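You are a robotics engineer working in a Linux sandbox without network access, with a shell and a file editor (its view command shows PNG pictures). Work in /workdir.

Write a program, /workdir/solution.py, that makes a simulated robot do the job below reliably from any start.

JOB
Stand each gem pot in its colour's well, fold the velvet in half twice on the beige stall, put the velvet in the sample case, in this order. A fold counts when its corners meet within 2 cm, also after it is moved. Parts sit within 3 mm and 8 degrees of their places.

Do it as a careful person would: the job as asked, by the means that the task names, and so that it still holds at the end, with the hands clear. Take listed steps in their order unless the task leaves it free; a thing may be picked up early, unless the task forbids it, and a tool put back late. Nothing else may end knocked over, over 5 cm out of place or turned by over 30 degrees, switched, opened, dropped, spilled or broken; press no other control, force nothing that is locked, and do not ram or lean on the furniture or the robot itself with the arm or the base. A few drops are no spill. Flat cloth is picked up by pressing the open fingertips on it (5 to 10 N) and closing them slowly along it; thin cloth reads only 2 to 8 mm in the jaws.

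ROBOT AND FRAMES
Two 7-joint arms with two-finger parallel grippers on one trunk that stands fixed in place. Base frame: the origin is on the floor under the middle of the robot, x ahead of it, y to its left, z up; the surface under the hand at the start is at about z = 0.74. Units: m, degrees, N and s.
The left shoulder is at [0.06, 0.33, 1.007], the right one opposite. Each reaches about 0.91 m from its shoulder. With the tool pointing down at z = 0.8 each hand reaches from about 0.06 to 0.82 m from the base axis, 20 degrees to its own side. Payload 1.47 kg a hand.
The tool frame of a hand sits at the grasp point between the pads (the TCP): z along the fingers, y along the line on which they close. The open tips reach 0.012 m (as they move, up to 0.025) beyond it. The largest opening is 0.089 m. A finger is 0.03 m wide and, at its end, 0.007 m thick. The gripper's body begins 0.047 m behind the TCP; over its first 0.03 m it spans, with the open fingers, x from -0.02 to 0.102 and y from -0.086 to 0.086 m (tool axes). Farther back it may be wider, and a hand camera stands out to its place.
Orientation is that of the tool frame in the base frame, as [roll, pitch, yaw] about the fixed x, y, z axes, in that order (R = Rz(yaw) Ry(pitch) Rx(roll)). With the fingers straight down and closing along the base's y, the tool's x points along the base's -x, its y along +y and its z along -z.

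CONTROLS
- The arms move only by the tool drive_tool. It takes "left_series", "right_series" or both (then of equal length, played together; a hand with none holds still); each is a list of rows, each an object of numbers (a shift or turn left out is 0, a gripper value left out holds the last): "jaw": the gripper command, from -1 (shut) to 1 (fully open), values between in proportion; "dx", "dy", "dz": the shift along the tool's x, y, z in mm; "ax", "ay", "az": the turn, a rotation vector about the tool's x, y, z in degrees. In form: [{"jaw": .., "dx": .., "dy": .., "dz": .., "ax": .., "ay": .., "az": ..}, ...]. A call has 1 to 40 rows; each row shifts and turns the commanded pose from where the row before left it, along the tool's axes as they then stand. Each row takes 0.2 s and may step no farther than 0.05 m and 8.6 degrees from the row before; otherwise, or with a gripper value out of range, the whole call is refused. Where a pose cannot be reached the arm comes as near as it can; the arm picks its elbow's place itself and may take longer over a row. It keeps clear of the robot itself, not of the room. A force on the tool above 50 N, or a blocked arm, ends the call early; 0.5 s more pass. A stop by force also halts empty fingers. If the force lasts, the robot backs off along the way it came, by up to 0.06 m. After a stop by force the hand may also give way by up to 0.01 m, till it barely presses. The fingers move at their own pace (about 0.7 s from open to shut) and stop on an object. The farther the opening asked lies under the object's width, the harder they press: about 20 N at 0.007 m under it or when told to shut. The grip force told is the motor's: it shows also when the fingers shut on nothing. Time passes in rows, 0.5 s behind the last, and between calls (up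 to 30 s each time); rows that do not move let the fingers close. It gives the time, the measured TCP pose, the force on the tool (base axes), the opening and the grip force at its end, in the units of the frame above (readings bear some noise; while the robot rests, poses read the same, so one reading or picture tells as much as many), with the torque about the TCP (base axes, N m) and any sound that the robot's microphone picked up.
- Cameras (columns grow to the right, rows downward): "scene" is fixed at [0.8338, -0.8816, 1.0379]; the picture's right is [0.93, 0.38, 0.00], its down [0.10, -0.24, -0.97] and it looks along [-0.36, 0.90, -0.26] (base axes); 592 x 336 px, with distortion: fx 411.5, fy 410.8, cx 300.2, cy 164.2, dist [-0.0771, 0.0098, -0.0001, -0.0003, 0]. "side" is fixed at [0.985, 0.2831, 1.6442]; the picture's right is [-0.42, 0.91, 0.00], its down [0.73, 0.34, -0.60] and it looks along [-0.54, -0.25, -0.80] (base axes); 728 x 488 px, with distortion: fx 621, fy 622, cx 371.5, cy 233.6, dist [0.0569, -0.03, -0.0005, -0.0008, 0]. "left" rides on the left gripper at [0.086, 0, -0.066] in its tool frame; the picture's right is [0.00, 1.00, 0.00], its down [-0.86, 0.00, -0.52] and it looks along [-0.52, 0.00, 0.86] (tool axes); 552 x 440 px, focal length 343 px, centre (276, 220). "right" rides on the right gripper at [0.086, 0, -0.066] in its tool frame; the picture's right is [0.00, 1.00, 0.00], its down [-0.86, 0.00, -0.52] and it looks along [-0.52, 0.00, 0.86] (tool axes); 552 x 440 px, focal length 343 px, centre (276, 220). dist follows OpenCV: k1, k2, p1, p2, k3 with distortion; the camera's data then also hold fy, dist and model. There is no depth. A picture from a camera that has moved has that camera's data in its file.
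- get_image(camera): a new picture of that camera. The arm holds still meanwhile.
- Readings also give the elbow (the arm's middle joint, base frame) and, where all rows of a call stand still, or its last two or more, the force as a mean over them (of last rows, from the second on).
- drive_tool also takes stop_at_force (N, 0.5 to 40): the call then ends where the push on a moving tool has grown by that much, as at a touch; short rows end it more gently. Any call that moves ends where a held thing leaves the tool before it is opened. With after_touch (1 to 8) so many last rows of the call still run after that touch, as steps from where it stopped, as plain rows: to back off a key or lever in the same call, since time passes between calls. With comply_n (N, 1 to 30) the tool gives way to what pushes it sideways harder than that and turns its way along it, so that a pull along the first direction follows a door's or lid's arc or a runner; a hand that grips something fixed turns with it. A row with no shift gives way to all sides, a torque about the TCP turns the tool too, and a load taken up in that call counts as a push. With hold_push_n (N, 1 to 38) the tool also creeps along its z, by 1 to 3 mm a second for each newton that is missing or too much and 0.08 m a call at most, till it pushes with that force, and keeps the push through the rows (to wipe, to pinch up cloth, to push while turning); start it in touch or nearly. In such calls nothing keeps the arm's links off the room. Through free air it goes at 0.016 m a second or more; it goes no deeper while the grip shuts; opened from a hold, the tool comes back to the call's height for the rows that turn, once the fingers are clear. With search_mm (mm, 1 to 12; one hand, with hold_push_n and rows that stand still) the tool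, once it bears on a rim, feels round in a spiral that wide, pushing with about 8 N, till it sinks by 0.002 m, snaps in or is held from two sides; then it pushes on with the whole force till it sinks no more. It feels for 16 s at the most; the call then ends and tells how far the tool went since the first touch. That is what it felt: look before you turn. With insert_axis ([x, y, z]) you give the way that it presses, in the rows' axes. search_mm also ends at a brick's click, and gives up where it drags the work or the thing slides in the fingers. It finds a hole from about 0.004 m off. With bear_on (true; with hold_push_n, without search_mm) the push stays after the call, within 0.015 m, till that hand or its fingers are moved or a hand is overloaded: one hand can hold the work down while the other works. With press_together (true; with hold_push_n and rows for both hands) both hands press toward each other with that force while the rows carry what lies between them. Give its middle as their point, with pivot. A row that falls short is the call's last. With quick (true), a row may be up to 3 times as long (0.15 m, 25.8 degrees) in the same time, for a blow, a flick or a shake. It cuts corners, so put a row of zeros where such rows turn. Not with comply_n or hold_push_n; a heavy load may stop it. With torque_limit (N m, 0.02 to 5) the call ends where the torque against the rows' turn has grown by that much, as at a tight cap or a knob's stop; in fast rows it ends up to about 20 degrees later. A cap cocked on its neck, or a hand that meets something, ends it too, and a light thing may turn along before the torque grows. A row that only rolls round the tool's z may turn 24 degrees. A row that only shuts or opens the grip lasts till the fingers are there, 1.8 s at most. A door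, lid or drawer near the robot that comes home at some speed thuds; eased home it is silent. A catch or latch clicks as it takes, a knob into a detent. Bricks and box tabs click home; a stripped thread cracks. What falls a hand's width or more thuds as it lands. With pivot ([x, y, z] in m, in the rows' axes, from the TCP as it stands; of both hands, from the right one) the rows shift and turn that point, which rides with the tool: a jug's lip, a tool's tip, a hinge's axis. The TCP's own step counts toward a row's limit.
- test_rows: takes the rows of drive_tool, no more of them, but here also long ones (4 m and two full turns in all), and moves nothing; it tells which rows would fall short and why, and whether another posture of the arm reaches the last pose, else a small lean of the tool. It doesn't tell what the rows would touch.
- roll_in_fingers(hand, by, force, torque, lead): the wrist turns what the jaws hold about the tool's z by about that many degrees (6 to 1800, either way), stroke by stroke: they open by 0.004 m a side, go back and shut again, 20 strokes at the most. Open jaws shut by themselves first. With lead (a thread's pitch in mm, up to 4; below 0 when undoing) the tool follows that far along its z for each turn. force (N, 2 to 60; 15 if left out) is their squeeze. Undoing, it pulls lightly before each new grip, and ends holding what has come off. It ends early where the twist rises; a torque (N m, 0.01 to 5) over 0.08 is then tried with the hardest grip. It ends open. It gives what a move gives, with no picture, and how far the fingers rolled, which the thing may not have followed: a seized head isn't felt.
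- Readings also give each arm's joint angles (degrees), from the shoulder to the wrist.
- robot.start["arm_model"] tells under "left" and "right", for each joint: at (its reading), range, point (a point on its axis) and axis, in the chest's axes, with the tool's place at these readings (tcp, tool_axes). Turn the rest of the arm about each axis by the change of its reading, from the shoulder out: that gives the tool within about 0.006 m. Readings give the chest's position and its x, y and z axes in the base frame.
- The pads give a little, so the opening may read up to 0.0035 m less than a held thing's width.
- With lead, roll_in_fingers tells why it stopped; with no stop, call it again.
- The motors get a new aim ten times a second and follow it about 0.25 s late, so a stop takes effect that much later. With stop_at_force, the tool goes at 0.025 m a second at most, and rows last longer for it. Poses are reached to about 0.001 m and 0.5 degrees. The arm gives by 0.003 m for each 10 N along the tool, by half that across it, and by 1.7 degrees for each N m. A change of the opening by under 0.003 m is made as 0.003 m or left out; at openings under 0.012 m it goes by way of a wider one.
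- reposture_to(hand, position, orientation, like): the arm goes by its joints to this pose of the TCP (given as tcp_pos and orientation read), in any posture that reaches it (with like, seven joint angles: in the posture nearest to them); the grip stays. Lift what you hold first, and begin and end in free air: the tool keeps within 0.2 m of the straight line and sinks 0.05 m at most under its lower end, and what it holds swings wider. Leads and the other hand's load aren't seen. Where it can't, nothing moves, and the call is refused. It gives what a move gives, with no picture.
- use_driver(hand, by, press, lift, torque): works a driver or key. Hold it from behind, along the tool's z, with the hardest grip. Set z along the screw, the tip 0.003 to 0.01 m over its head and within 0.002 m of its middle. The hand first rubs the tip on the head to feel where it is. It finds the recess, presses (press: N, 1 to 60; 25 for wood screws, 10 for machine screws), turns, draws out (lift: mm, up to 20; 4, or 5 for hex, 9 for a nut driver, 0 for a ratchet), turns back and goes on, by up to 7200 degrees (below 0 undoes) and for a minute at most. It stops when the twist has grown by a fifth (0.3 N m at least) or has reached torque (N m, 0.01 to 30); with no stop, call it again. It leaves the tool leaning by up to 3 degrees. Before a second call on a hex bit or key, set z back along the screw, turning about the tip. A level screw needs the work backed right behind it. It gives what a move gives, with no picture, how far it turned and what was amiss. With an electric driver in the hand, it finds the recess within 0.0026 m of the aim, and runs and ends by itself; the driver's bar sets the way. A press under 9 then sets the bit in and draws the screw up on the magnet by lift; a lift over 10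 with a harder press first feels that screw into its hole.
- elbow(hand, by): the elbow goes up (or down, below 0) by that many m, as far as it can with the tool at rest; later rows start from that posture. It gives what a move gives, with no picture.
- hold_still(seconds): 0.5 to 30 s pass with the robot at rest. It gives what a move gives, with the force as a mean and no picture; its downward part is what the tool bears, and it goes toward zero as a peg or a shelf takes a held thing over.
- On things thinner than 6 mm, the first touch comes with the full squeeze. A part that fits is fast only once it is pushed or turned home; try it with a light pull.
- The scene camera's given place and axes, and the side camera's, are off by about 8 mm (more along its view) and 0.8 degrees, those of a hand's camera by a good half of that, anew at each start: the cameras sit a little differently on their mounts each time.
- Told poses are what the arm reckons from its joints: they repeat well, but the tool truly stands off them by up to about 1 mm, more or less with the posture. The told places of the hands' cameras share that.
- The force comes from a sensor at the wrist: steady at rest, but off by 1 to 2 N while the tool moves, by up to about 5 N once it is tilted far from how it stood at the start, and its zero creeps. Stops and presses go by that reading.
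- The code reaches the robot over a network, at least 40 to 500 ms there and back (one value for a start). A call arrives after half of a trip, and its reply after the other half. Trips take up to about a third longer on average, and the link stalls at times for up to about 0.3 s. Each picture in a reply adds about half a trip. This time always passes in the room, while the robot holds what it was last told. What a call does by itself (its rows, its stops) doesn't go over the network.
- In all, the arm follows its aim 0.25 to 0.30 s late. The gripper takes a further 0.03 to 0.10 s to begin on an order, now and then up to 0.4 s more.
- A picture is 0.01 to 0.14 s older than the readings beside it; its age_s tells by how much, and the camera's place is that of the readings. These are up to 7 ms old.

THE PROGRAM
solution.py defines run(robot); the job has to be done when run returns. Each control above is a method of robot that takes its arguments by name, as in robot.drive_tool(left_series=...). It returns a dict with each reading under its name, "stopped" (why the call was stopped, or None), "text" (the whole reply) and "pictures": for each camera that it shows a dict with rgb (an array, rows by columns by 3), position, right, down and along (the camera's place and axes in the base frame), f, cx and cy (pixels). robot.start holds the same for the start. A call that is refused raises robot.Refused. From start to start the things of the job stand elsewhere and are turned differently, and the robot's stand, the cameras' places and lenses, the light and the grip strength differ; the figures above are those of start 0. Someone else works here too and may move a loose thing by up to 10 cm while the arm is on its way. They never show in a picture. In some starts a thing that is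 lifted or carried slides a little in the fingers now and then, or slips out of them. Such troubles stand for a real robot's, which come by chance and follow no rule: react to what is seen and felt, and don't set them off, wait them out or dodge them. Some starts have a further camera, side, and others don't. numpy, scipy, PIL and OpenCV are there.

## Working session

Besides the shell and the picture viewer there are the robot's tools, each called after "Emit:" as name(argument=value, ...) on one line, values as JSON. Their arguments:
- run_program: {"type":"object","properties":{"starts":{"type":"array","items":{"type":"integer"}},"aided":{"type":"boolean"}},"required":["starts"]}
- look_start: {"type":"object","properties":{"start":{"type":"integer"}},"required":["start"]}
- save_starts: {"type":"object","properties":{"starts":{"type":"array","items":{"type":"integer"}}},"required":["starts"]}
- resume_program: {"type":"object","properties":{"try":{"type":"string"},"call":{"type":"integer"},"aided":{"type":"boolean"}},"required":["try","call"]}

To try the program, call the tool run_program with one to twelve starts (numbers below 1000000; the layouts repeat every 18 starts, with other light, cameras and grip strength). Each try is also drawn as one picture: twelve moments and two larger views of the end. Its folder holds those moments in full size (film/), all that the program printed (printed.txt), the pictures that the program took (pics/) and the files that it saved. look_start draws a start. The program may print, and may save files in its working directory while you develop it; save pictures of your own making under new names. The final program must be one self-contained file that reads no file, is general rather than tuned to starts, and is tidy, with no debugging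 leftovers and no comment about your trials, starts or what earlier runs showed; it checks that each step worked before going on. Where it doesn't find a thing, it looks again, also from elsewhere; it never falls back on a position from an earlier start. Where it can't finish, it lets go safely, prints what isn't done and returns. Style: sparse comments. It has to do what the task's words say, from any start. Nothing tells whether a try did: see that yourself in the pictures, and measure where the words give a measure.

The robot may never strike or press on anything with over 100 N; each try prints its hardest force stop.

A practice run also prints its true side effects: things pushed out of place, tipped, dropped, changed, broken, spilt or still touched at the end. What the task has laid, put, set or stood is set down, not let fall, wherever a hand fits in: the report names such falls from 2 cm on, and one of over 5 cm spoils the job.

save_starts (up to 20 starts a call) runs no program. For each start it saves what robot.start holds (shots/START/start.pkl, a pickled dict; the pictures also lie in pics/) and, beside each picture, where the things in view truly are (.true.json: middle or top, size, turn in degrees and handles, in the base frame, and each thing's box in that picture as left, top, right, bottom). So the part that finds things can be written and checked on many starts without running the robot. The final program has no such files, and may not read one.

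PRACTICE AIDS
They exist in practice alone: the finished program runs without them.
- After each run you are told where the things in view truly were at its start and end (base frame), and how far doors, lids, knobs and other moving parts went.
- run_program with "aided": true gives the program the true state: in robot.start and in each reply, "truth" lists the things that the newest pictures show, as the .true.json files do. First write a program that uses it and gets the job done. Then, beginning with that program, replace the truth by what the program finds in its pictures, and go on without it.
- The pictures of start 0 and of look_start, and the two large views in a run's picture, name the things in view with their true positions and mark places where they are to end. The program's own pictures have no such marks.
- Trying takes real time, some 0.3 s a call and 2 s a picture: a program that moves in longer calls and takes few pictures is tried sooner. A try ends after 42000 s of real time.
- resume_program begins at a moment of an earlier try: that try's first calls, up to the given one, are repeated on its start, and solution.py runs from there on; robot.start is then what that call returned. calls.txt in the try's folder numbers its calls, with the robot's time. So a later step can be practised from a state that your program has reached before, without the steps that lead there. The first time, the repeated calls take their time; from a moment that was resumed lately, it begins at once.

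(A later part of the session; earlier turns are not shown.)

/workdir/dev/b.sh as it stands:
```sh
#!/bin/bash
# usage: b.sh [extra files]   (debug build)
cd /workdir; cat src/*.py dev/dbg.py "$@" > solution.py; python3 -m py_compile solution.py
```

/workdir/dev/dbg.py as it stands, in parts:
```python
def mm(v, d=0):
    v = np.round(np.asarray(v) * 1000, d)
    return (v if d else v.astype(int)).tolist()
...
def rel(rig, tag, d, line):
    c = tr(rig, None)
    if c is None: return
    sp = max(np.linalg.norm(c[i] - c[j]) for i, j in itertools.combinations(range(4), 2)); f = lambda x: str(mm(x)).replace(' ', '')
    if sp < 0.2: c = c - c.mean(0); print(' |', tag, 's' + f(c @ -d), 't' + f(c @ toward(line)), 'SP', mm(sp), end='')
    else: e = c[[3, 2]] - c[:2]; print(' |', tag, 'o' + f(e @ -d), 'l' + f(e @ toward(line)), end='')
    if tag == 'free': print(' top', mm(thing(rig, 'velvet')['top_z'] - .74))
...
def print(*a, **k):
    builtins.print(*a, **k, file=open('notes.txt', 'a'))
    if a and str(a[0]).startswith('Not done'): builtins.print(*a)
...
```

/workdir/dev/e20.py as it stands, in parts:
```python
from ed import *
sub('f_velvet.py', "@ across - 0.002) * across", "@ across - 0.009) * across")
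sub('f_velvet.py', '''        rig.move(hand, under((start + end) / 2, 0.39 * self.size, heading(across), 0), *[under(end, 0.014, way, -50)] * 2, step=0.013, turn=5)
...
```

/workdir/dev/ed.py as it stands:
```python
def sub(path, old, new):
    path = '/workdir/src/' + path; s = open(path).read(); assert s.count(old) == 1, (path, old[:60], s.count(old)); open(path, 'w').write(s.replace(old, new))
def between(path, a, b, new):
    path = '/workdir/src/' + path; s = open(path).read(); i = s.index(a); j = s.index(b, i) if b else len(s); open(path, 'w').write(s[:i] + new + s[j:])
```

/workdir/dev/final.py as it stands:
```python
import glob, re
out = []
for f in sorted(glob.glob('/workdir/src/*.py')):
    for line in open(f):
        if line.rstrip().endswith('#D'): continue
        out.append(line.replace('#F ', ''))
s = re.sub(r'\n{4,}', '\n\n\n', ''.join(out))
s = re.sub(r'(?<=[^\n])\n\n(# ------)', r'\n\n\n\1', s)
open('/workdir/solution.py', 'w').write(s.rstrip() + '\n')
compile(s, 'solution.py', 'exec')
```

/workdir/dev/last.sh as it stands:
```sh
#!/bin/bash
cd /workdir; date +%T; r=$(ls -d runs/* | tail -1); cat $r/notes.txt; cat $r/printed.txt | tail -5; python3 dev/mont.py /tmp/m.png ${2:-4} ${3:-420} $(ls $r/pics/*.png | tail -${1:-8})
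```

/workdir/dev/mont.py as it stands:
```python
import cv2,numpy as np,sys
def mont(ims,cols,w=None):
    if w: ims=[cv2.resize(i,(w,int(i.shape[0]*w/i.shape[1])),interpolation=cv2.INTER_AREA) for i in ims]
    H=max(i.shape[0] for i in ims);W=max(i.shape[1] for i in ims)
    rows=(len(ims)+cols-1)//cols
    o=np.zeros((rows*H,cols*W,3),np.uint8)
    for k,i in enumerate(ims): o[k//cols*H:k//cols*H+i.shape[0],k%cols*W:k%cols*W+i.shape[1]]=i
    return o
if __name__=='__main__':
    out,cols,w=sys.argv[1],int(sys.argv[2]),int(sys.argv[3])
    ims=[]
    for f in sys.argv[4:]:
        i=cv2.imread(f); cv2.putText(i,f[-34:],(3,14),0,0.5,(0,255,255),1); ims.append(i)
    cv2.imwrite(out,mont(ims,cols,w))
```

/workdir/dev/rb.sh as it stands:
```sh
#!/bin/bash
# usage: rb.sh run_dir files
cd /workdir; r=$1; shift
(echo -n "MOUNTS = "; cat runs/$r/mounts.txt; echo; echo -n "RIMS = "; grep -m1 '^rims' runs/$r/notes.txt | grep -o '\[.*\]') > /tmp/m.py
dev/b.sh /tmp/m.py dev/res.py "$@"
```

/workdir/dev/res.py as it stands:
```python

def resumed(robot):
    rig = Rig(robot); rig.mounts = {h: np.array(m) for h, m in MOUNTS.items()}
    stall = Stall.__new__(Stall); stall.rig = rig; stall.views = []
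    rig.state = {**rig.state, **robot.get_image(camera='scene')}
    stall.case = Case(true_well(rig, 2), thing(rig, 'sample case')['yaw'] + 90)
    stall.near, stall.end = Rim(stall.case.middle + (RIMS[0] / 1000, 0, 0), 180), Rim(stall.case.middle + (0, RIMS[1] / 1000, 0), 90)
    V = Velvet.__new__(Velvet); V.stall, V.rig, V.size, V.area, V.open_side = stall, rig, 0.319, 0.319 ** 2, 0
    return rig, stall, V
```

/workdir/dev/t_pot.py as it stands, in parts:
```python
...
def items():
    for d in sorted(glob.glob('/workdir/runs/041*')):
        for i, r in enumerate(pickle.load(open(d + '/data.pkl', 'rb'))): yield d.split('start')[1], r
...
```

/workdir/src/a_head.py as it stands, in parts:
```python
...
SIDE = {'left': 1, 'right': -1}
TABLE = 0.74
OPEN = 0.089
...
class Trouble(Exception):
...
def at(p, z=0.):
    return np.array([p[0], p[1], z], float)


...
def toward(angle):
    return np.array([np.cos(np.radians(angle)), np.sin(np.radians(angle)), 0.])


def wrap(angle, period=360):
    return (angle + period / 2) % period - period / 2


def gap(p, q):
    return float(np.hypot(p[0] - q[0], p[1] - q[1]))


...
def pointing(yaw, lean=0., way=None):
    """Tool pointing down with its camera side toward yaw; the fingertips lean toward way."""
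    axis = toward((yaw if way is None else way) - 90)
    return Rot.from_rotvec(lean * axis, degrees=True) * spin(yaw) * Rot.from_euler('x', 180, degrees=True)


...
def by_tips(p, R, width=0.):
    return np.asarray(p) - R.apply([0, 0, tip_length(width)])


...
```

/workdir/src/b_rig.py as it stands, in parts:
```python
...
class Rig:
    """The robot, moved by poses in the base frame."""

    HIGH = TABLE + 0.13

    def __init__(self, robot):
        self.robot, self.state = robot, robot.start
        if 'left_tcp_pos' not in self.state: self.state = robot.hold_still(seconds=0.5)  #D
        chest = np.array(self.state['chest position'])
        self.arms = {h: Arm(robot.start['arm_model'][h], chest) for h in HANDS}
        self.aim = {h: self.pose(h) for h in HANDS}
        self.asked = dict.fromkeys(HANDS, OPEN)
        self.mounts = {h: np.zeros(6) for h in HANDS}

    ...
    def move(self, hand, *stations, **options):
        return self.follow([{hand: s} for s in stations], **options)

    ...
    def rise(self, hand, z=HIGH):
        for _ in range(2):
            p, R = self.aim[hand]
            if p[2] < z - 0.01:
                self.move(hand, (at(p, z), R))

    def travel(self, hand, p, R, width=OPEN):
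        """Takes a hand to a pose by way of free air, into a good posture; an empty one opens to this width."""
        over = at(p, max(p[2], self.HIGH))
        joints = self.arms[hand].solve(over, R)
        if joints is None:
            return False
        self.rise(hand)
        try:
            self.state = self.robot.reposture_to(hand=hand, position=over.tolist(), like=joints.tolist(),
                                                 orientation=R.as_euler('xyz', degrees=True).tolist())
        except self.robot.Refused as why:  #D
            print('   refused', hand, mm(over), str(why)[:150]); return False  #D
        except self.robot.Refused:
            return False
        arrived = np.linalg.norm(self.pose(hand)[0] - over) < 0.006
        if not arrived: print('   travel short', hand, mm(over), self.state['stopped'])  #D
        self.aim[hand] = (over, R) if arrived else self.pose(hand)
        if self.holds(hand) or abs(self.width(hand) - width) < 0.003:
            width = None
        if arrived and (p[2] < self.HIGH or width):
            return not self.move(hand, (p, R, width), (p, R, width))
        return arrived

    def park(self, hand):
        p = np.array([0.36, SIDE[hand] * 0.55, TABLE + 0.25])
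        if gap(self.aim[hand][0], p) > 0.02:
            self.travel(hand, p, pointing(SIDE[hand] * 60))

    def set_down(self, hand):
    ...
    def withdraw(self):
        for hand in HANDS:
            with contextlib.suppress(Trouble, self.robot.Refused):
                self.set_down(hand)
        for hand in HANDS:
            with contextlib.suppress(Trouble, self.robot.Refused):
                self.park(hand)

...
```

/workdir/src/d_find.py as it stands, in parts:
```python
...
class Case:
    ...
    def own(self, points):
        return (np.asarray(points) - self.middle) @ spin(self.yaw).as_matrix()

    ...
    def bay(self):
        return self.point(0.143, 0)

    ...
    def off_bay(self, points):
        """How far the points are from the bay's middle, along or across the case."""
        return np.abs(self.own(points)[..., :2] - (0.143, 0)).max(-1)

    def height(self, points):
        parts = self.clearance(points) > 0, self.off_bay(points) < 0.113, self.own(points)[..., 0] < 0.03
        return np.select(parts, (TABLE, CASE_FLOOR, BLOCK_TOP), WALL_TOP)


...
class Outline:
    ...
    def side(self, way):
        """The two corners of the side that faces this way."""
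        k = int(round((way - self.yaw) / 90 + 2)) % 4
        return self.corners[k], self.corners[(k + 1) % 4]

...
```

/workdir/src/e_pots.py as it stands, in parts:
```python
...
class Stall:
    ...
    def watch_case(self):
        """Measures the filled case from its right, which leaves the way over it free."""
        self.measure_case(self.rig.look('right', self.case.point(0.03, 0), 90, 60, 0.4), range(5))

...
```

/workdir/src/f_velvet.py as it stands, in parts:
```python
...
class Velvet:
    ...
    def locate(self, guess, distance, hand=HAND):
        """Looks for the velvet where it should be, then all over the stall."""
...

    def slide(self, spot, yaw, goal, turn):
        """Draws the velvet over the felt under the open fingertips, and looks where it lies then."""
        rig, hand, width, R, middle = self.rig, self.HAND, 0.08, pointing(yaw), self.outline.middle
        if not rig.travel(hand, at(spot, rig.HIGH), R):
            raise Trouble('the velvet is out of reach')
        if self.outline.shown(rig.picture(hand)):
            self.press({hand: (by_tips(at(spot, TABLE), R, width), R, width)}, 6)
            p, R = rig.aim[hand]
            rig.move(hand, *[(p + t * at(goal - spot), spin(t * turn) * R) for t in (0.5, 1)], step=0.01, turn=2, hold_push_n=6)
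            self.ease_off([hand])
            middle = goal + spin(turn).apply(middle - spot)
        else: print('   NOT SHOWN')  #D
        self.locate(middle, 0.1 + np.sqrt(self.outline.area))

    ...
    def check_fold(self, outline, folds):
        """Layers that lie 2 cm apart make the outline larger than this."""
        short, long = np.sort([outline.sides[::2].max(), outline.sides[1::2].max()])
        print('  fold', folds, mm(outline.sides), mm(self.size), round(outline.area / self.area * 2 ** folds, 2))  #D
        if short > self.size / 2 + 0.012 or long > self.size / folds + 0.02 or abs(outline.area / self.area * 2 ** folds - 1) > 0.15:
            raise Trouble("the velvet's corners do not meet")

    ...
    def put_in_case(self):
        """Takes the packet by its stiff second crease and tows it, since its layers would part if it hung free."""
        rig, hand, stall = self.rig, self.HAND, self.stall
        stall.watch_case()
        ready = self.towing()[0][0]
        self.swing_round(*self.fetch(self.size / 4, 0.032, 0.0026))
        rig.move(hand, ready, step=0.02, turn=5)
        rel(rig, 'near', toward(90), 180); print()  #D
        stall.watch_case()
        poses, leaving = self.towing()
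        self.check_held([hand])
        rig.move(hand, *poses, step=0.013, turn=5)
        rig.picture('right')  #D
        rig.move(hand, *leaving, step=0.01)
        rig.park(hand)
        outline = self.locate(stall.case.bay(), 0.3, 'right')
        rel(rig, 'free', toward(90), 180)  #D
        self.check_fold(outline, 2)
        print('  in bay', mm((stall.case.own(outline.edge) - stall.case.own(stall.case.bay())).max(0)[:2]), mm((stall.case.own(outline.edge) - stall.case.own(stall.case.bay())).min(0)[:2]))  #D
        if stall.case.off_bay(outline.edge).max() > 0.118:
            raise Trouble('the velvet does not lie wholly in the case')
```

```bash
cd /workdir/dev && python3 - <<'EOF'
from ed import *
sub('b_rig.py', '''        self.rise(hand)
        try:
            self.state = self.robot.reposture_to(hand=hand, position=over.tolist(), like=joints.tolist(),
                                                 orientation=R.as_euler('xyz', degrees=True).tolist())
        except self.robot.Refused as why:  #D
            print('   refused', hand, mm(over), str(why)[:150]); return False  #D
        except self.robot.Refused:
            return False
''', '''        self.rise(hand)
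        self.reposture(hand, over, R, joints)
''')
sub('b_rig.py', '''    def travel(self, hand, p, R, width=OPEN):
''', '''    def reposture(self, hand, p, R, joints):
        """Where the robot finds no way to the pose, it is asked again from nearer to the hand's own side."""
        for _ in range(3):
            try:
                self.state = self.robot.reposture_to(hand=hand, position=p.tolist(), like=joints.tolist(),
                                                     orientation=R.as_euler('xyz', degrees=True).tolist())
                return
            except self.robot.Refused:
                print('   refused', hand, mm(p), 'from', mm(self.aim[hand][0]))  #D
                q, S = self.aim[hand]
                self.move(hand, (q + 0.2 * (self.PARKED[hand] - q), S))

    def travel(self, hand, p, R, width=OPEN):
''')
sub('b_rig.py', '''    HIGH = TABLE + 0.13
''', '''    HIGH = TABLE + 0.13
    PARKED = {hand: np.array([0.36, side * 0.55, TABLE + 0.25]) for hand, side in SIDE.items()}
''')
sub('b_rig.py', '''        p = np.array([0.36, SIDE[hand] * 0.55, TABLE + 0.25])
        if gap(self.aim[hand][0], p) > 0.02:
            self.travel(hand, p, pointing(SIDE[hand] * 60))
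''', '''        if gap(self.aim[hand][0], self.PARKED[hand]) > 0.02:
            self.travel(hand, self.PARKED[hand], pointing(SIDE[hand] * 60))
''')
sub('f_velvet.py', '''    def slide(self, spot, yaw, goal, turn):
        """Draws the velvet over the felt under the open fingertips, and looks where it lies then."""
        rig, hand, width, R, middle = self.rig, self.HAND, 0.08, pointing(yaw), self.outline.middle
''', '''    def slide(self, spot, yaw, goal, turn, hand=HAND):
        """Draws the velvet over the felt under the open fingertips, and looks where it lies then."""
        rig, width, R, middle = self.rig, 0.08, pointing(yaw), self.outline.middle
''')
sub('f_velvet.py', '''by_tips(at(spot, TABLE), R, width), R, width)}, 6)''', '''by_tips(at(spot, self.stall.case.height(spot)), R, width), R, width)}, 6)''')
sub('f_velvet.py', '''self.locate(middle, 0.1 + np.sqrt(self.outline.area))''', '''self.locate(middle, 0.1 + np.sqrt(self.outline.area), hand)''')
between('f_velvet.py', '''        outline = self.locate(stall.case.bay(), 0.3, 'right')''', '''            raise Trouble('the velvet does not lie wholly''', '''        self.settle()

    def settle(self):
        """Draws the packet to the bay's middle if it has come to lie at a wall."""
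        self.stall.watch_case()
        case = self.stall.case
        self.locate(case.bay(), 0.3, 'right')
        for _ in range(3):
            o = self.outline
            rel(self.rig, 'free', toward(90), 180); print('  in bay', mm((case.own(o.edge) - case.own(case.bay())).max(0)[:2]), mm((case.own(o.edge) - case.own(case.bay())).min(0)[:2]))  #D
            if case.off_bay(o.edge).max() < 0.108 or case.off_bay(o.middle) > 0.06:
                break
            self.slide(o.middle, o.yaw, case.bay(), wrap(case.yaw - o.yaw, 90), 'right')
        self.check_fold(self.outline, 2)
        if case.off_bay(self.outline.edge).max() > 0.116:
''')
EOF
cd ..; tail -32 src/f_velvet.py; cat dev/ed.py
cat > dev/x_set.py <<'EOF'

def run(robot):
    rig, stall, V = resumed(robot)
    V.settle()
    rig.withdraw()
EOF
dev/rb.sh 056_start227 dev/x_set.py
```

```text
    def put_in_case(self):
        """Takes the packet by its stiff second crease and tows it, since its layers would part if it hung free."""
        rig, hand, stall = self.rig, self.HAND, self.stall
        stall.watch_case()
        ready = self.towing()[0][0]
        self.swing_round(*self.fetch(self.size / 4, 0.032, 0.0026))
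        rig.move(hand, ready, step=0.02, turn=5)
        rel(rig, 'near', toward(90), 180); print()  #D
        stall.watch_case()
        poses, leaving = self.towing()
        self.check_held([hand])
        rig.move(hand, *poses, step=0.013, turn=5)
        rig.picture('right')  #D
        rig.move(hand, *leaving, step=0.01)
        rig.park(hand)
        self.settle()

    def settle(self):
        """Draws the packet to the bay's middle if it has come to lie at a wall."""
        self.stall.watch_case()
        case = self.stall.case
        self.locate(case.bay(), 0.3, 'right')
        for _ in range(3):
            o = self.outline
            rel(self.rig, 'free', toward(90), 180); print('  in bay', mm((case.own(o.edge) - case.own(case.bay())).max(0)[:2]), mm((case.own(o.edge) - case.own(case.bay())).min(0)[:2]))  #D
            if case.off_bay(o.edge).max() < 0.108 or case.off_bay(o.middle) > 0.06:
                break
            self.slide(o.middle, o.yaw, case.bay(), wrap(case.yaw - o.yaw, 90), 'right')
        self.check_fold(self.outline, 2)
        if case.off_bay(self.outline.edge).max() > 0.116:
            raise Trouble('the velvet does not lie wholly in the case')
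def sub(path, old, new):
    path = '/workdir/src/' + path; s = open(path).read(); assert s.count(old) == 1, (path, old[:60], s.count(old)); open(path, 'w').write(s.replace(old, new))
def between(path, a, b, new):
    path = '/workdir/src/' + path; s = open(path).read(); i = s.index(a); j = s.index(b, i) if b else len(s); open(path, 'w').write(s[:i] + new + s[j:])
```

Emit:
resume_program(try="056_start227", call=196, aided=true)

```text
start 227: the program ran to its end; ended at 495 s after 16 calls; force stops 0; side effects: none; picture: runs/058_start227/film.png
truly, at the start (base frame, m): red gem pot middle [0.476, -0.143, 0.757], turned 96.0 degrees; yellow gem pot middle [0.624, -0.115, 0.757], turned 88.0 degrees; green gem pot middle [0.696, -0.133, 0.757], turned -112.0 degrees; blue gem pot middle [0.484, -0.073, 0.757], turned 152.0 degrees; black gem pot middle [0.414, -0.119, 0.757], turned -70.0 degrees; velvet middle [0.598, 0.193, 0.74], its own corners [[0.482, 0.399, 0.741], [0.397, 0.087, 0.741], [0.707, -0.004, 0.742], [0.792, 0.308, 0.741]], 100% lying open; beige stall top [0.685, -0.04, 0.74], turned -90.0 degrees; sample case top [0.58, -0.355, 0.746], turned -90.0 degrees; sample case middle [0.548, -0.355, 0.755], turned -90.0 degrees
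truly, at the end (base frame, m): red gem pot middle [0.438, -0.26, 0.763], turned 96.0 degrees; yellow gem pot middle [0.438, -0.308, 0.763], turned 88.0 degrees; green gem pot middle [0.438, -0.354, 0.763], turned -112.0 degrees; blue gem pot middle [0.438, -0.402, 0.763], turned 151.0 degrees; black gem pot middle [0.438, -0.448, 0.763], turned -70.0 degrees; velvet middle [0.58, -0.355, 0.749], its own corners [[0.499, -0.281, 0.753], [0.504, -0.277, 0.747], [0.504, -0.273, 0.749], [0.505, -0.282, 0.749]], 27% lying open; beige stall top [0.685, -0.04, 0.74], turned -90.0 degrees; sample case top [0.58, -0.355, 0.746], turned -90.0 degrees; sample case middle [0.548, -0.355, 0.755], turned -90.0 degrees
```

```bash
cd /workdir && dev/last.sh 4 4 420
```

```text
14:37:21
 | free s[2,-1,-5,3] t[4,-1,0,-3] SP 9 top 33
  in bay [78, 120] [-102, -63]
 | free s[3,-1,-5,4] t[4,-1,-1,-2] SP 10 top 31
  in bay [84, 85] [-84, -84]
  fold 2 [165, 165, 167, 166] 319 1.05
```

View /tmp/m.png

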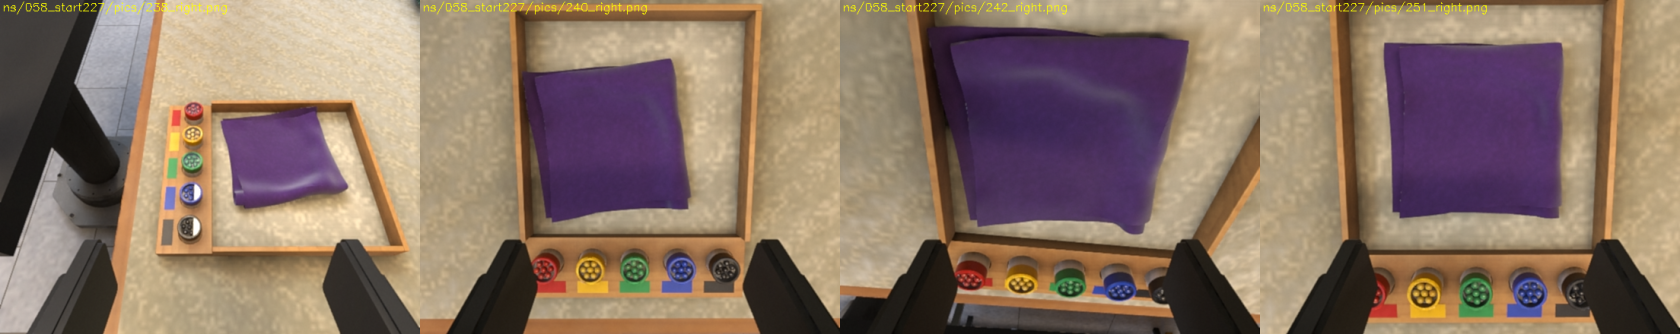

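```bash
cd /workdir && python3 dev/final.py && wc -l solution.py && cat > dev/lint.py <<'EOF'
import ast, collections, builtins, re
src = open('/workdir/solution.py').read(); t = ast.parse(src)
loads = collections.Counter([n.id for n in ast.walk(t) if isinstance(n, ast.Name) and isinstance(n.ctx, ast.Load)] + [n.attr for n in ast.walk(t) if isinstance(n, ast.Attribute) and isinstance(n.ctx, ast.Load)])
for n in ast.walk(t):
    if isinstance(n, (ast.FunctionDef, ast.ClassDef)) and not loads[n.name] and n.name != '__init__': print('unused def', n.name)
    if isinstance(n, ast.Attribute) and isinstance(n.ctx, ast.Store) and not loads[n.attr]: print('unused attr', n.attr, n.lineno)
    if isinstance(n, ast.Name) and isinstance(n.ctx, ast.Store) and not loads[n.id] and n.id != '_': print('unused name', n.id, n.lineno)
    if isinstance(n, ast.alias) and not loads[(n.asname or n.name)]: print('unused import', n.name)
    if isinstance(n, ast.FunctionDef):
        l = {m.id for m in ast.walk(n) if isinstance(m, ast.Name) and isinstance(m.ctx, ast.Load)}
        for a in [a.arg for a in n.args.args] + [m.id for m in ast.walk(n) if isinstance(m, ast.Name) and isinstance(m.ctx, ast.Store)]:
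            if a not in l and a != '_': print('unused local', n.name, a)
defined = set(dir(builtins)) | {n.id for n in ast.walk(t) if isinstance(n, ast.Name) and isinstance(n.ctx, ast.Store)} | {n.name for n in ast.walk(t) if isinstance(n, (ast.FunctionDef, ast.ClassDef, ast.ExceptHandler))} | {n.arg for n in ast.walk(t) if isinstance(n, ast.arg)} | {n.asname or n.name for n in ast.walk(t) if isinstance(n, ast.alias)}
print('undefined', {n.id for n in ast.walk(t) if isinstance(n, ast.Name)} - defined)
print('long', [(i + 1, len(l)) for i, l in enumerate(src.splitlines()) if len(l) > 132])
print([l for l in src.splitlines() if re.search(r'print|open\(|truth|#[DF]', l)])
EOF
python3 dev/lint.py
```

```text
1433 solution.py
undefined set()
long [(640, 142), (681, 138), (903, 133), (1255, 136), (1265, 133)]
['        print(f\'Not done: {", ".join(todo)} ({why}).\')']
```

```bash
cd /workdir && for n in 640 681 903 1255 1265; do sed -n ${n}p solution.py; done; cp solution.py dev/final_059.py
```

```text
             for z, near, out, lid in ((top, -np.sign(facing), 1, True), (-top, 1, -1, True), (top - POT_HEIGHT, np.sign(facing), -1, False))]
        score, p = spot_pot(views, colour, grid, lambda q: allowed(q) & np.all([np.linalg.norm(q - t, axis=-1) > 0.03 for t in tried], 0))
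        for tilt, axis, height in ((0, UP, POT_HEIGHT / 2), (90, toward(heading(pot.axis)), POT_RADIUS), (180, -UP, POT_HEIGHT / 2)):
        rig.follow([pair(first - 0.02 * away, hanging - 0.008, end, half, 15), pair(first - 0.05 * away, hanging - 0.02, end, half, 15),
        if short > self.size / 2 + 0.012 or long > self.size / folds + 0.02 or abs(outline.area / self.area * 2 ** folds - 1) > 0.15:
```

Emit:
run_program(starts=[1008,1009,1010,1011,1012,1013,1014,1015,1016,1017,1018,1019])

```text
start 1008: the program ran to its end; ended at 539 s after 226 calls; force stops 0; side effects: none; picture: runs/059_start1008/film.png
truly, at the start (base frame, m): red gem pot middle [0.438, -0.116, 0.757], turned 13.0 degrees; yellow gem pot middle [0.518, -0.004, 0.757], turned 174.0 degrees; green gem pot middle [0.558, -0.113, 0.757], turned 95.0 degrees; blue gem pot middle [0.67, -0.032, 0.757], turned -133.0 degrees; black gem pot middle [0.489, -0.057, 0.757], turned 158.0 degrees; velvet middle [0.636, 0.237, 0.74], its own corners [[0.438, 0.367, 0.741], [0.506, 0.05, 0.741], [0.823, 0.112, 0.742], [0.755, 0.428, 0.741]], 100% lying open; beige stall top [0.735, 0.01, 0.74], turned -90.0 degrees; sample case top [0.63, -0.305, 0.746], turned -90.0 degrees; sample case middle [0.598, -0.305, 0.755], turned -90.0 degrees
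truly, at the end (base frame, m): red gem pot middle [0.488, -0.211, 0.763], turned 13.0 degrees; yellow gem pot middle [0.488, -0.258, 0.763], turned 174.0 degrees; green gem pot middle [0.488, -0.306, 0.763], turned 95.0 degrees; blue gem pot middle [0.488, -0.352, 0.763], turned -133.0 degrees; black gem pot middle [0.488, -0.399, 0.763], turned 152.0 degrees; velvet middle [0.622, -0.29, 0.75], its own corners [[0.539, -0.213, 0.752], [0.543, -0.222, 0.747], [0.542, -0.217, 0.748], [0.544, -0.218, 0.749]], 26% lying open; beige stall top [0.735, 0.01, 0.74], turned -90.0 degrees; sample case top [0.63, -0.305, 0.746], turned -90.0 degrees; sample case middle [0.598, -0.305, 0.755], turned -90.0 degrees

start 1009: the program ran to its end; ended at 527 s after 240 calls; force stops 0; side effects: none; picture: runs/059_start1009/film.png
truly, at the start (base frame, m): red gem pot middle [0.37, -0.108, 0.757], turned 71.0 degrees; yellow gem pot middle [0.388, -0.017, 0.757], turned 141.0 degrees; green gem pot middle [0.284, -0.004, 0.757], turned -135.0 degrees; blue gem pot middle [0.645, -0.116, 0.757], turned -135.0 degrees; black gem pot middle [0.588, -0.078, 0.757], turned 169.0 degrees; velvet middle [0.49, 0.246, 0.74], its own corners [[0.351, 0.437, 0.741], [0.303, 0.117, 0.741], [0.622, 0.063, 0.742], [0.669, 0.383, 0.741]], 100% lying open; beige stall top [0.585, 0.01, 0.74], turned -90.0 degrees; sample case top [0.48, -0.305, 0.746], turned -90.0 degrees; sample case middle [0.448, -0.305, 0.755], turned -90.0 degrees
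truly, at the end (base frame, m): red gem pot middle [0.338, -0.21, 0.763], turned 60.0 degrees; yellow gem pot middle [0.338, -0.258, 0.763], turned 140.0 degrees; green gem pot middle [0.338, -0.304, 0.763], turned -134.0 degrees; blue gem pot middle [0.338, -0.351, 0.763], turned -135.0 degrees; black gem pot middle [0.338, -0.398, 0.763], turned 169.0 degrees; velvet middle [0.48, -0.307, 0.75], its own corners [[0.399, -0.238, 0.752], [0.403, -0.229, 0.747], [0.404, -0.223, 0.749], [0.404, -0.236, 0.749]], 28% lying open; beige stall top [0.585, 0.01, 0.74], turned -90.0 degrees; sample case top [0.48, -0.305, 0.746], turned -90.0 degrees; sample case middle [0.448, -0.305, 0.755], turned -90.0 degrees

start 1010: the program ran to its end; ended at 428 s after 177 calls; force stops 0; side effects: none; picture: runs/059_start1010/film.png
truly, at the start (base frame, m): red gem pot middle [0.62, -0.119, 0.757], turned -50.0 degrees; yellow gem pot middle [0.426, -0.132, 0.757], turned -62.0 degrees; green gem pot middle [0.451, 0.004, 0.757], turned -163.0 degrees; blue gem pot middle [0.722, -0.057, 0.757], turned -49.0 degrees; black gem pot middle [0.51, -0.049, 0.757], turned 79.0 degrees; velvet middle [0.549, 0.227, 0.74], its own corners [[0.398, 0.408, 0.741], [0.371, 0.086, 0.741], [0.693, 0.053, 0.742], [0.719, 0.376, 0.741]], 100% lying open; beige stall top [0.635, 0.01, 0.74], turned -90.0 degrees; sample case top [0.53, -0.305, 0.746], turned -90.0 degrees; sample case middle [0.498, -0.305, 0.755], turned -90.0 degrees
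truly, at the end (base frame, m): red gem pot middle [0.388, -0.211, 0.763], turned -49.0 degrees; yellow gem pot middle [0.388, -0.257, 0.763], turned -62.0 degrees; green gem pot middle [0.388, -0.304, 0.763], turned -163.0 degrees; blue gem pot middle [0.388, -0.351, 0.763], turned -109.0 degrees; black gem pot middle [0.387, -0.399, 0.763], turned 79.0 degrees; velvet middle [0.531, -0.304, 0.75], its own corners [[0.453, -0.223, 0.753], [0.457, -0.23, 0.747], [0.458, -0.224, 0.748], [0.458, -0.226, 0.749]], 26% lying open; beige stall top [0.635, 0.01, 0.74], turned -90.0 degrees; sample case top [0.53, -0.305, 0.746], turned -90.0 degrees; sample case middle [0.498, -0.305, 0.755], turned -90.0 degrees

start 1011: the program ran to its end; ended at 420 s after 208 calls; force stops 0; side effects: none; picture: runs/059_start1011/film.png
truly, at the start (base frame, m): red gem pot middle [0.69, -0.01, 0.757], turned -22.0 degrees; yellow gem pot middle [0.434, -0.118, 0.757], turned -145.0 degrees; green gem pot middle [0.633, -0.008, 0.757], turned -17.0 degrees; blue gem pot middle [0.638, -0.116, 0.757], turned 22.0 degrees; black gem pot middle [0.579, -0.045, 0.757], turned 1.0 degrees; velvet middle [0.672, 0.196, 0.74], its own corners [[0.459, 0.299, 0.741], [0.568, -0.006, 0.741], [0.874, 0.097, 0.742], [0.765, 0.402, 0.741]], 100% lying open; beige stall top [0.735, 0.01, 0.74], turned -90.0 degrees; sample case top [0.63, -0.305, 0.746], turned -90.0 degrees; sample case middle [0.598, -0.305, 0.755], turned -90.0 degrees
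truly, at the end (base frame, m): red gem pot middle [0.488, -0.211, 0.763], turned -81.0 degrees; yellow gem pot middle [0.488, -0.258, 0.763], turned -152.0 degrees; green gem pot middle [0.488, -0.305, 0.763], turned -18.0 degrees; blue gem pot middle [0.488, -0.352, 0.763], turned 23.0 degrees; black gem pot middle [0.488, -0.399, 0.763], turned 16.0 degrees; velvet middle [0.628, -0.305, 0.75], its own corners [[0.548, -0.223, 0.752], [0.555, -0.234, 0.747], [0.552, -0.227, 0.748], [0.553, -0.228, 0.749]], 26% lying open; beige stall top [0.735, 0.01, 0.74], turned -90.0 degrees; sample case top [0.63, -0.305, 0.746], turned -90.0 degrees; sample case middle [0.598, -0.305, 0.755], turned -90.0 degrees

start 1012: the program ran to its end; ended at 379 s after 183 calls; force stops 0; side effects: none; picture: runs/059_start1012/film.png
truly, at the start (base frame, m): red gem pot middle [0.43, -0.083, 0.757], turned 94.0 degrees; yellow gem pot middle [0.666, -0.091, 0.757], turned -141.0 degrees; green gem pot middle [0.595, -0.114, 0.757], turned -28.0 degrees; blue gem pot middle [0.551, -0.055, 0.757], turned 0.0 degrees; black gem pot middle [0.426, -0.005, 0.757], turned -85.0 degrees; velvet middle [0.501, 0.251, 0.74], its own corners [[0.323, 0.407, 0.741], [0.346, 0.084, 0.741], [0.669, 0.101, 0.742], [0.645, 0.424, 0.741]], 100% lying open; beige stall top [0.635, 0.01, 0.74], turned -90.0 degrees; sample case top [0.53, -0.305, 0.746], turned -90.0 degrees; sample case middle [0.498, -0.305, 0.755], turned -90.0 degrees
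truly, at the end (base frame, m): red gem pot middle [0.388, -0.21, 0.763], turned 94.0 degrees; yellow gem pot middle [0.388, -0.257, 0.763], turned -140.0 degrees; green gem pot middle [0.388, -0.304, 0.763], turned -29.0 degrees; blue gem pot middle [0.388, -0.351, 0.763], turned -2.0 degrees; black gem pot middle [0.388, -0.398, 0.763], turned -86.0 degrees; velvet middle [0.529, -0.301, 0.75], its own corners [[0.443, -0.224, 0.753], [0.453, -0.233, 0.747], [0.451, -0.228, 0.748], [0.45, -0.226, 0.749]], 26% lying open; beige stall top [0.635, 0.01, 0.74], turned -90.0 degrees; sample case top [0.53, -0.305, 0.746], turned -90.0 degrees; sample case middle [0.498, -0.305, 0.755], turned -90.0 degrees

start 1013: the program ran to its end; ended at 526 s after 231 calls; force stops 0; side effects: none; picture: runs/059_start1013/film.png
truly, at the start (base frame, m): red gem pot middle [0.539, -0.222, 0.757], turned 74.0 degrees; yellow gem pot middle [0.559, -0.149, 0.757], turned -112.0 degrees; green gem pot middle [0.618, -0.131, 0.757], turned 157.0 degrees; blue gem pot middle [0.465, -0.108, 0.757], turned 157.0 degrees; black gem pot middle [0.389, -0.224, 0.757], turned -34.0 degrees; velvet middle [0.428, 0.125, 0.74], its own corners [[0.261, 0.292, 0.741], [0.264, -0.031, 0.741], [0.586, -0.035, 0.742], [0.584, 0.288, 0.741]], 100% lying open; beige stall top [0.585, -0.09, 0.74], turned -90.0 degrees; sample case top [0.48, -0.405, 0.746], turned -90.0 degrees; sample case middle [0.448, -0.405, 0.755], turned -90.0 degrees
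truly, at the end (base frame, m): red gem pot middle [0.337, -0.311, 0.763], turned 79.0 degrees; yellow gem pot middle [0.337, -0.358, 0.763], turned -100.0 degrees; green gem pot middle [0.337, -0.406, 0.763], turned 156.0 degrees; blue gem pot middle [0.337, -0.452, 0.763], turned 157.0 degrees; black gem pot middle [0.337, -0.499, 0.763], turned -34.0 degrees; velvet middle [0.475, -0.399, 0.75], its own corners [[0.396, -0.318, 0.752], [0.4, -0.329, 0.747], [0.398, -0.323, 0.749], [0.399, -0.324, 0.749]], 26% lying open; beige stall top [0.585, -0.09, 0.74], turned -90.0 degrees; sample case top [0.48, -0.405, 0.746], turned -90.0 degrees; sample case middle [0.448, -0.405, 0.755], turned -90.0 degrees

start 1014: the program ran to its end; ended at 592 s after 287 calls; force stops 0; side effects: none; picture: runs/059_start1014/film.png
truly, at the start (base frame, m): red gem pot middle [0.4, -0.097, 0.757], turned 2.0 degrees; yellow gem pot middle [0.428, 0.007, 0.757], turned 117.0 degrees; green gem pot middle [0.497, -0.062, 0.757], turned 164.0 degrees; blue gem pot middle [0.302, -0.047, 0.757], turned -9.0 degrees; black gem pot middle [0.571, -0.004, 0.757], turned 117.0 degrees; velvet middle [0.493, 0.27, 0.74], its own corners [[0.335, 0.445, 0.741], [0.321, 0.122, 0.741], [0.644, 0.102, 0.742], [0.657, 0.425, 0.741]], 100% lying open; beige stall top [0.585, 0.06, 0.74], turned -90.0 degrees; sample case top [0.48, -0.255, 0.746], turned -90.0 degrees; sample case middle [0.448, -0.255, 0.755], turned -90.0 degrees
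truly, at the end (base frame, m): red gem pot middle [0.337, -0.16, 0.763], turned 100.0 degrees; yellow gem pot middle [0.338, -0.207, 0.763], turned 117.0 degrees; green gem pot middle [0.337, -0.255, 0.763], turned 169.0 degrees; blue gem pot middle [0.337, -0.302, 0.763], turned -10.0 degrees; black gem pot middle [0.337, -0.348, 0.763], turned 67.0 degrees; velvet middle [0.479, -0.252, 0.75], its own corners [[0.39, -0.179, 0.75], [0.4, -0.192, 0.747], [0.397, -0.187, 0.748], [0.398, -0.172, 0.75]], 28% lying open; beige stall top [0.585, 0.06, 0.74], turned -90.0 degrees; sample case top [0.48, -0.255, 0.746], turned -90.0 degrees; sample case middle [0.448, -0.255, 0.755], turned -90.0 degrees

start 1015: the program ran to its end; ended at 503 s after 224 calls; force stops 0; side effects: none; picture: runs/059_start1015/film.png
truly, at the start (base frame, m): red gem pot middle [0.553, -0.074, 0.757], turned -138.0 degrees; yellow gem pot middle [0.466, -0.109, 0.757], turned 13.0 degrees; green gem pot middle [0.491, -0.2, 0.757], turned -8.0 degrees; blue gem pot middle [0.371, -0.101, 0.757], turned 75.0 degrees; black gem pot middle [0.612, -0.199, 0.757], turned -77.0 degrees; velvet middle [0.481, 0.211, 0.74], its own corners [[0.383, 0.426, 0.741], [0.272, 0.122, 0.741], [0.573, 0.005, 0.741], [0.684, 0.309, 0.741]], 100% lying open; beige stall top [0.585, -0.04, 0.74], turned -90.0 degrees; sample case top [0.48, -0.355, 0.746], turned -90.0 degrees; sample case middle [0.448, -0.355, 0.755], turned -90.0 degrees; bracelet roll middle [0.87, -0.43, 0.776], turned -89.0 degrees
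truly, at the end (base frame, m): red gem pot middle [0.338, -0.261, 0.763], turned -136.0 degrees; yellow gem pot middle [0.338, -0.309, 0.763], turned 9.0 degrees; green gem pot middle [0.338, -0.355, 0.763], turned -8.0 degrees; blue gem pot middle [0.338, -0.403, 0.763], turned 75.0 degrees; black gem pot middle [0.338, -0.45, 0.763], turned -78.0 degrees; velvet middle [0.474, -0.352, 0.75], its own corners [[0.383, -0.291, 0.753], [0.394, -0.279, 0.747], [0.391, -0.275, 0.749], [0.39, -0.291, 0.749]], 28% lying open; beige stall top [0.585, -0.04, 0.74], turned -90.0 degrees; sample case top [0.48, -0.355, 0.746], turned -90.0 degrees; sample case middle [0.448, -0.355, 0.755], turned -90.0 degrees

start 1016: the program ran to its end; ended at 408 s after 194 calls; force stops 0; side effects: none; picture: runs/059_start1016/film.png
truly, at the start (base frame, m): red gem pot middle [0.665, -0.123, 0.757], turned 55.0 degrees; yellow gem pot middle [0.542, -0.105, 0.757], turned -120.0 degrees; green gem pot middle [0.478, -0.105, 0.757], turned -88.0 degrees; blue gem pot middle [0.314, -0.049, 0.757], turned -63.0 degrees; black gem pot middle [0.454, -0.003, 0.757], turned 90.0 degrees; velvet middle [0.508, 0.232, 0.74], its own corners [[0.336, 0.394, 0.741], [0.347, 0.071, 0.741], [0.67, 0.076, 0.742], [0.658, 0.4, 0.741]], 100% lying open; beige stall top [0.585, 0.01, 0.74], turned -90.0 degrees; sample case top [0.48, -0.305, 0.746], turned -90.0 degrees; sample case middle [0.448, -0.305, 0.755], turned -90.0 degrees
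truly, at the end (base frame, m): red gem pot middle [0.338, -0.21, 0.763], turned 55.0 degrees; yellow gem pot middle [0.338, -0.257, 0.763], turned -120.0 degrees; green gem pot middle [0.338, -0.304, 0.763], turned -87.0 degrees; blue gem pot middle [0.337, -0.351, 0.763], turned -63.0 degrees; black gem pot middle [0.338, -0.398, 0.763], turned 91.0 degrees; velvet middle [0.479, -0.305, 0.75], its own corners [[0.4, -0.225, 0.752], [0.401, -0.237, 0.747], [0.4, -0.23, 0.748], [0.401, -0.232, 0.749]], 26% lying open; beige stall top [0.585, 0.01, 0.74], turned -90.0 degrees; sample case top [0.48, -0.305, 0.746], turned -90.0 degrees; sample case middle [0.448, -0.305, 0.755], turned -90.0 degrees

start 1017: the program ran to its end; ended at 463 s after 212 calls; force stops 0; side effects: none; picture: runs/059_start1017/film.png
truly, at the start (base frame, m): red gem pot middle [0.432, -0.128, 0.757], turned -156.0 degrees; yellow gem pot middle [0.352, -0.126, 0.757], turned -168.0 degrees; green gem pot middle [0.574, -0.14, 0.757], turned 99.0 degrees; blue gem pot middle [0.51, -0.064, 0.757], turned 76.0 degrees; black gem pot middle [0.608, -0.013, 0.757], turned 110.0 degrees; velvet middle [0.461, 0.228, 0.74], its own corners [[0.289, 0.391, 0.741], [0.3, 0.067, 0.741], [0.623, 0.072, 0.742], [0.612, 0.395, 0.741]], 100% lying open; beige stall top [0.635, 0.01, 0.74], turned -90.0 degrees; sample case top [0.53, -0.305, 0.746], turned -90.0 degrees; sample case middle [0.498, -0.305, 0.755], turned -90.0 degrees
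truly, at the end (base frame, m): red gem pot middle [0.388, -0.211, 0.763], turned -156.0 degrees; yellow gem pot middle [0.388, -0.258, 0.763], turned -172.0 degrees; green gem pot middle [0.388, -0.305, 0.763], turned 99.0 degrees; blue gem pot middle [0.388, -0.352, 0.763], turned 75.0 degrees; black gem pot middle [0.388, -0.399, 0.763], turned 115.0 degrees; velvet middle [0.523, -0.302, 0.75], its own corners [[0.439, -0.224, 0.753], [0.444, -0.235, 0.747], [0.441, -0.229, 0.748], [0.445, -0.229, 0.749]], 26% lying open; beige stall top [0.635, 0.01, 0.74], turned -90.0 degrees; sample case top [0.53, -0.305, 0.746], turned -90.0 degrees; sample case middle [0.498, -0.305, 0.755], turned -90.0 degrees

start 1018: the program ran to its end; ended at 451 s after 175 calls; force stops 0; side effects: none; picture: runs/059_start1018/film.png
truly, at the start (base frame, m): red gem pot middle [0.687, 0.049, 0.757], turned -117.0 degrees; yellow gem pot middle [0.487, -0.008, 0.757], turned -77.0 degrees; green gem pot middle [0.338, -0.052, 0.757], turned 94.0 degrees; blue gem pot middle [0.422, 0.111, 0.757], turned 75.0 degrees; black gem pot middle [0.508, 0.088, 0.757], turned -22.0 degrees; velvet middle [0.495, 0.316, 0.74], its own corners [[0.314, 0.468, 0.741], [0.344, 0.146, 0.741], [0.666, 0.17, 0.742], [0.636, 0.492, 0.741]], 100% lying open; beige stall top [0.635, 0.11, 0.74], turned -90.0 degrees; sample case top [0.53, -0.205, 0.746], turned -90.0 degrees; sample case middle [0.498, -0.205, 0.755], turned -90.0 degrees
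truly, at the end (base frame, m): red gem pot middle [0.388, -0.111, 0.763], turned 153.0 degrees; yellow gem pot middle [0.387, -0.157, 0.763], turned -77.0 degrees; green gem pot middle [0.388, -0.205, 0.763], turned 94.0 degrees; blue gem pot middle [0.388, -0.251, 0.763], turned 80.0 degrees; black gem pot middle [0.388, -0.299, 0.763], turned -26.0 degrees; velvet middle [0.534, -0.203, 0.75], its own corners [[0.452, -0.122, 0.752], [0.46, -0.133, 0.747], [0.459, -0.127, 0.748], [0.457, -0.123, 0.749]], 26% lying open; beige stall top [0.635, 0.11, 0.74], turned -90.0 degrees; sample case top [0.53, -0.205, 0.746], turned -90.0 degrees; sample case middle [0.498, -0.205, 0.755], turned -90.0 degrees

start 1019: the program ran to its end; ended at 417 s after 180 calls; force stops 0; side effects: none; picture: runs/059_start1019/film.png
truly, at the start (base frame, m): red gem pot middle [0.476, -0.143, 0.757], turned 96.0 degrees; yellow gem pot middle [0.624, -0.115, 0.757], turned 88.0 degrees; green gem pot middle [0.696, -0.133, 0.757], turned -112.0 degrees; blue gem pot middle [0.484, -0.073, 0.757], turned 152.0 degrees; black gem pot middle [0.414, -0.119, 0.757], turned -70.0 degrees; velvet middle [0.598, 0.193, 0.74], its own corners [[0.482, 0.399, 0.741], [0.397, 0.087, 0.741], [0.707, -0.004, 0.742], [0.792, 0.308, 0.741]], 100% lying open; beige stall top [0.685, -0.04, 0.74], turned -90.0 degrees; sample case top [0.58, -0.355, 0.746], turned -90.0 degrees; sample case middle [0.548, -0.355, 0.755], turned -90.0 degrees
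truly, at the end (base frame, m): red gem pot middle [0.438, -0.26, 0.763], turned 96.0 degrees; yellow gem pot middle [0.438, -0.309, 0.763], turned 88.0 degrees; green gem pot middle [0.438, -0.355, 0.763], turned -112.0 degrees; blue gem pot middle [0.438, -0.402, 0.763], turned 151.0 degrees; black gem pot middle [0.438, -0.449, 0.763], turned -70.0 degrees; velvet middle [0.575, -0.344, 0.75], its own corners [[0.49, -0.264, 0.751], [0.501, -0.277, 0.747], [0.499, -0.271, 0.748], [0.496, -0.265, 0.749]], 26% lying open; beige stall top [0.685, -0.04, 0.74], turned -90.0 degrees; sample case top [0.58, -0.355, 0.746], turned -90.0 degrees; sample case middle [0.548, -0.355, 0.755], turned -90.0 degrees
```

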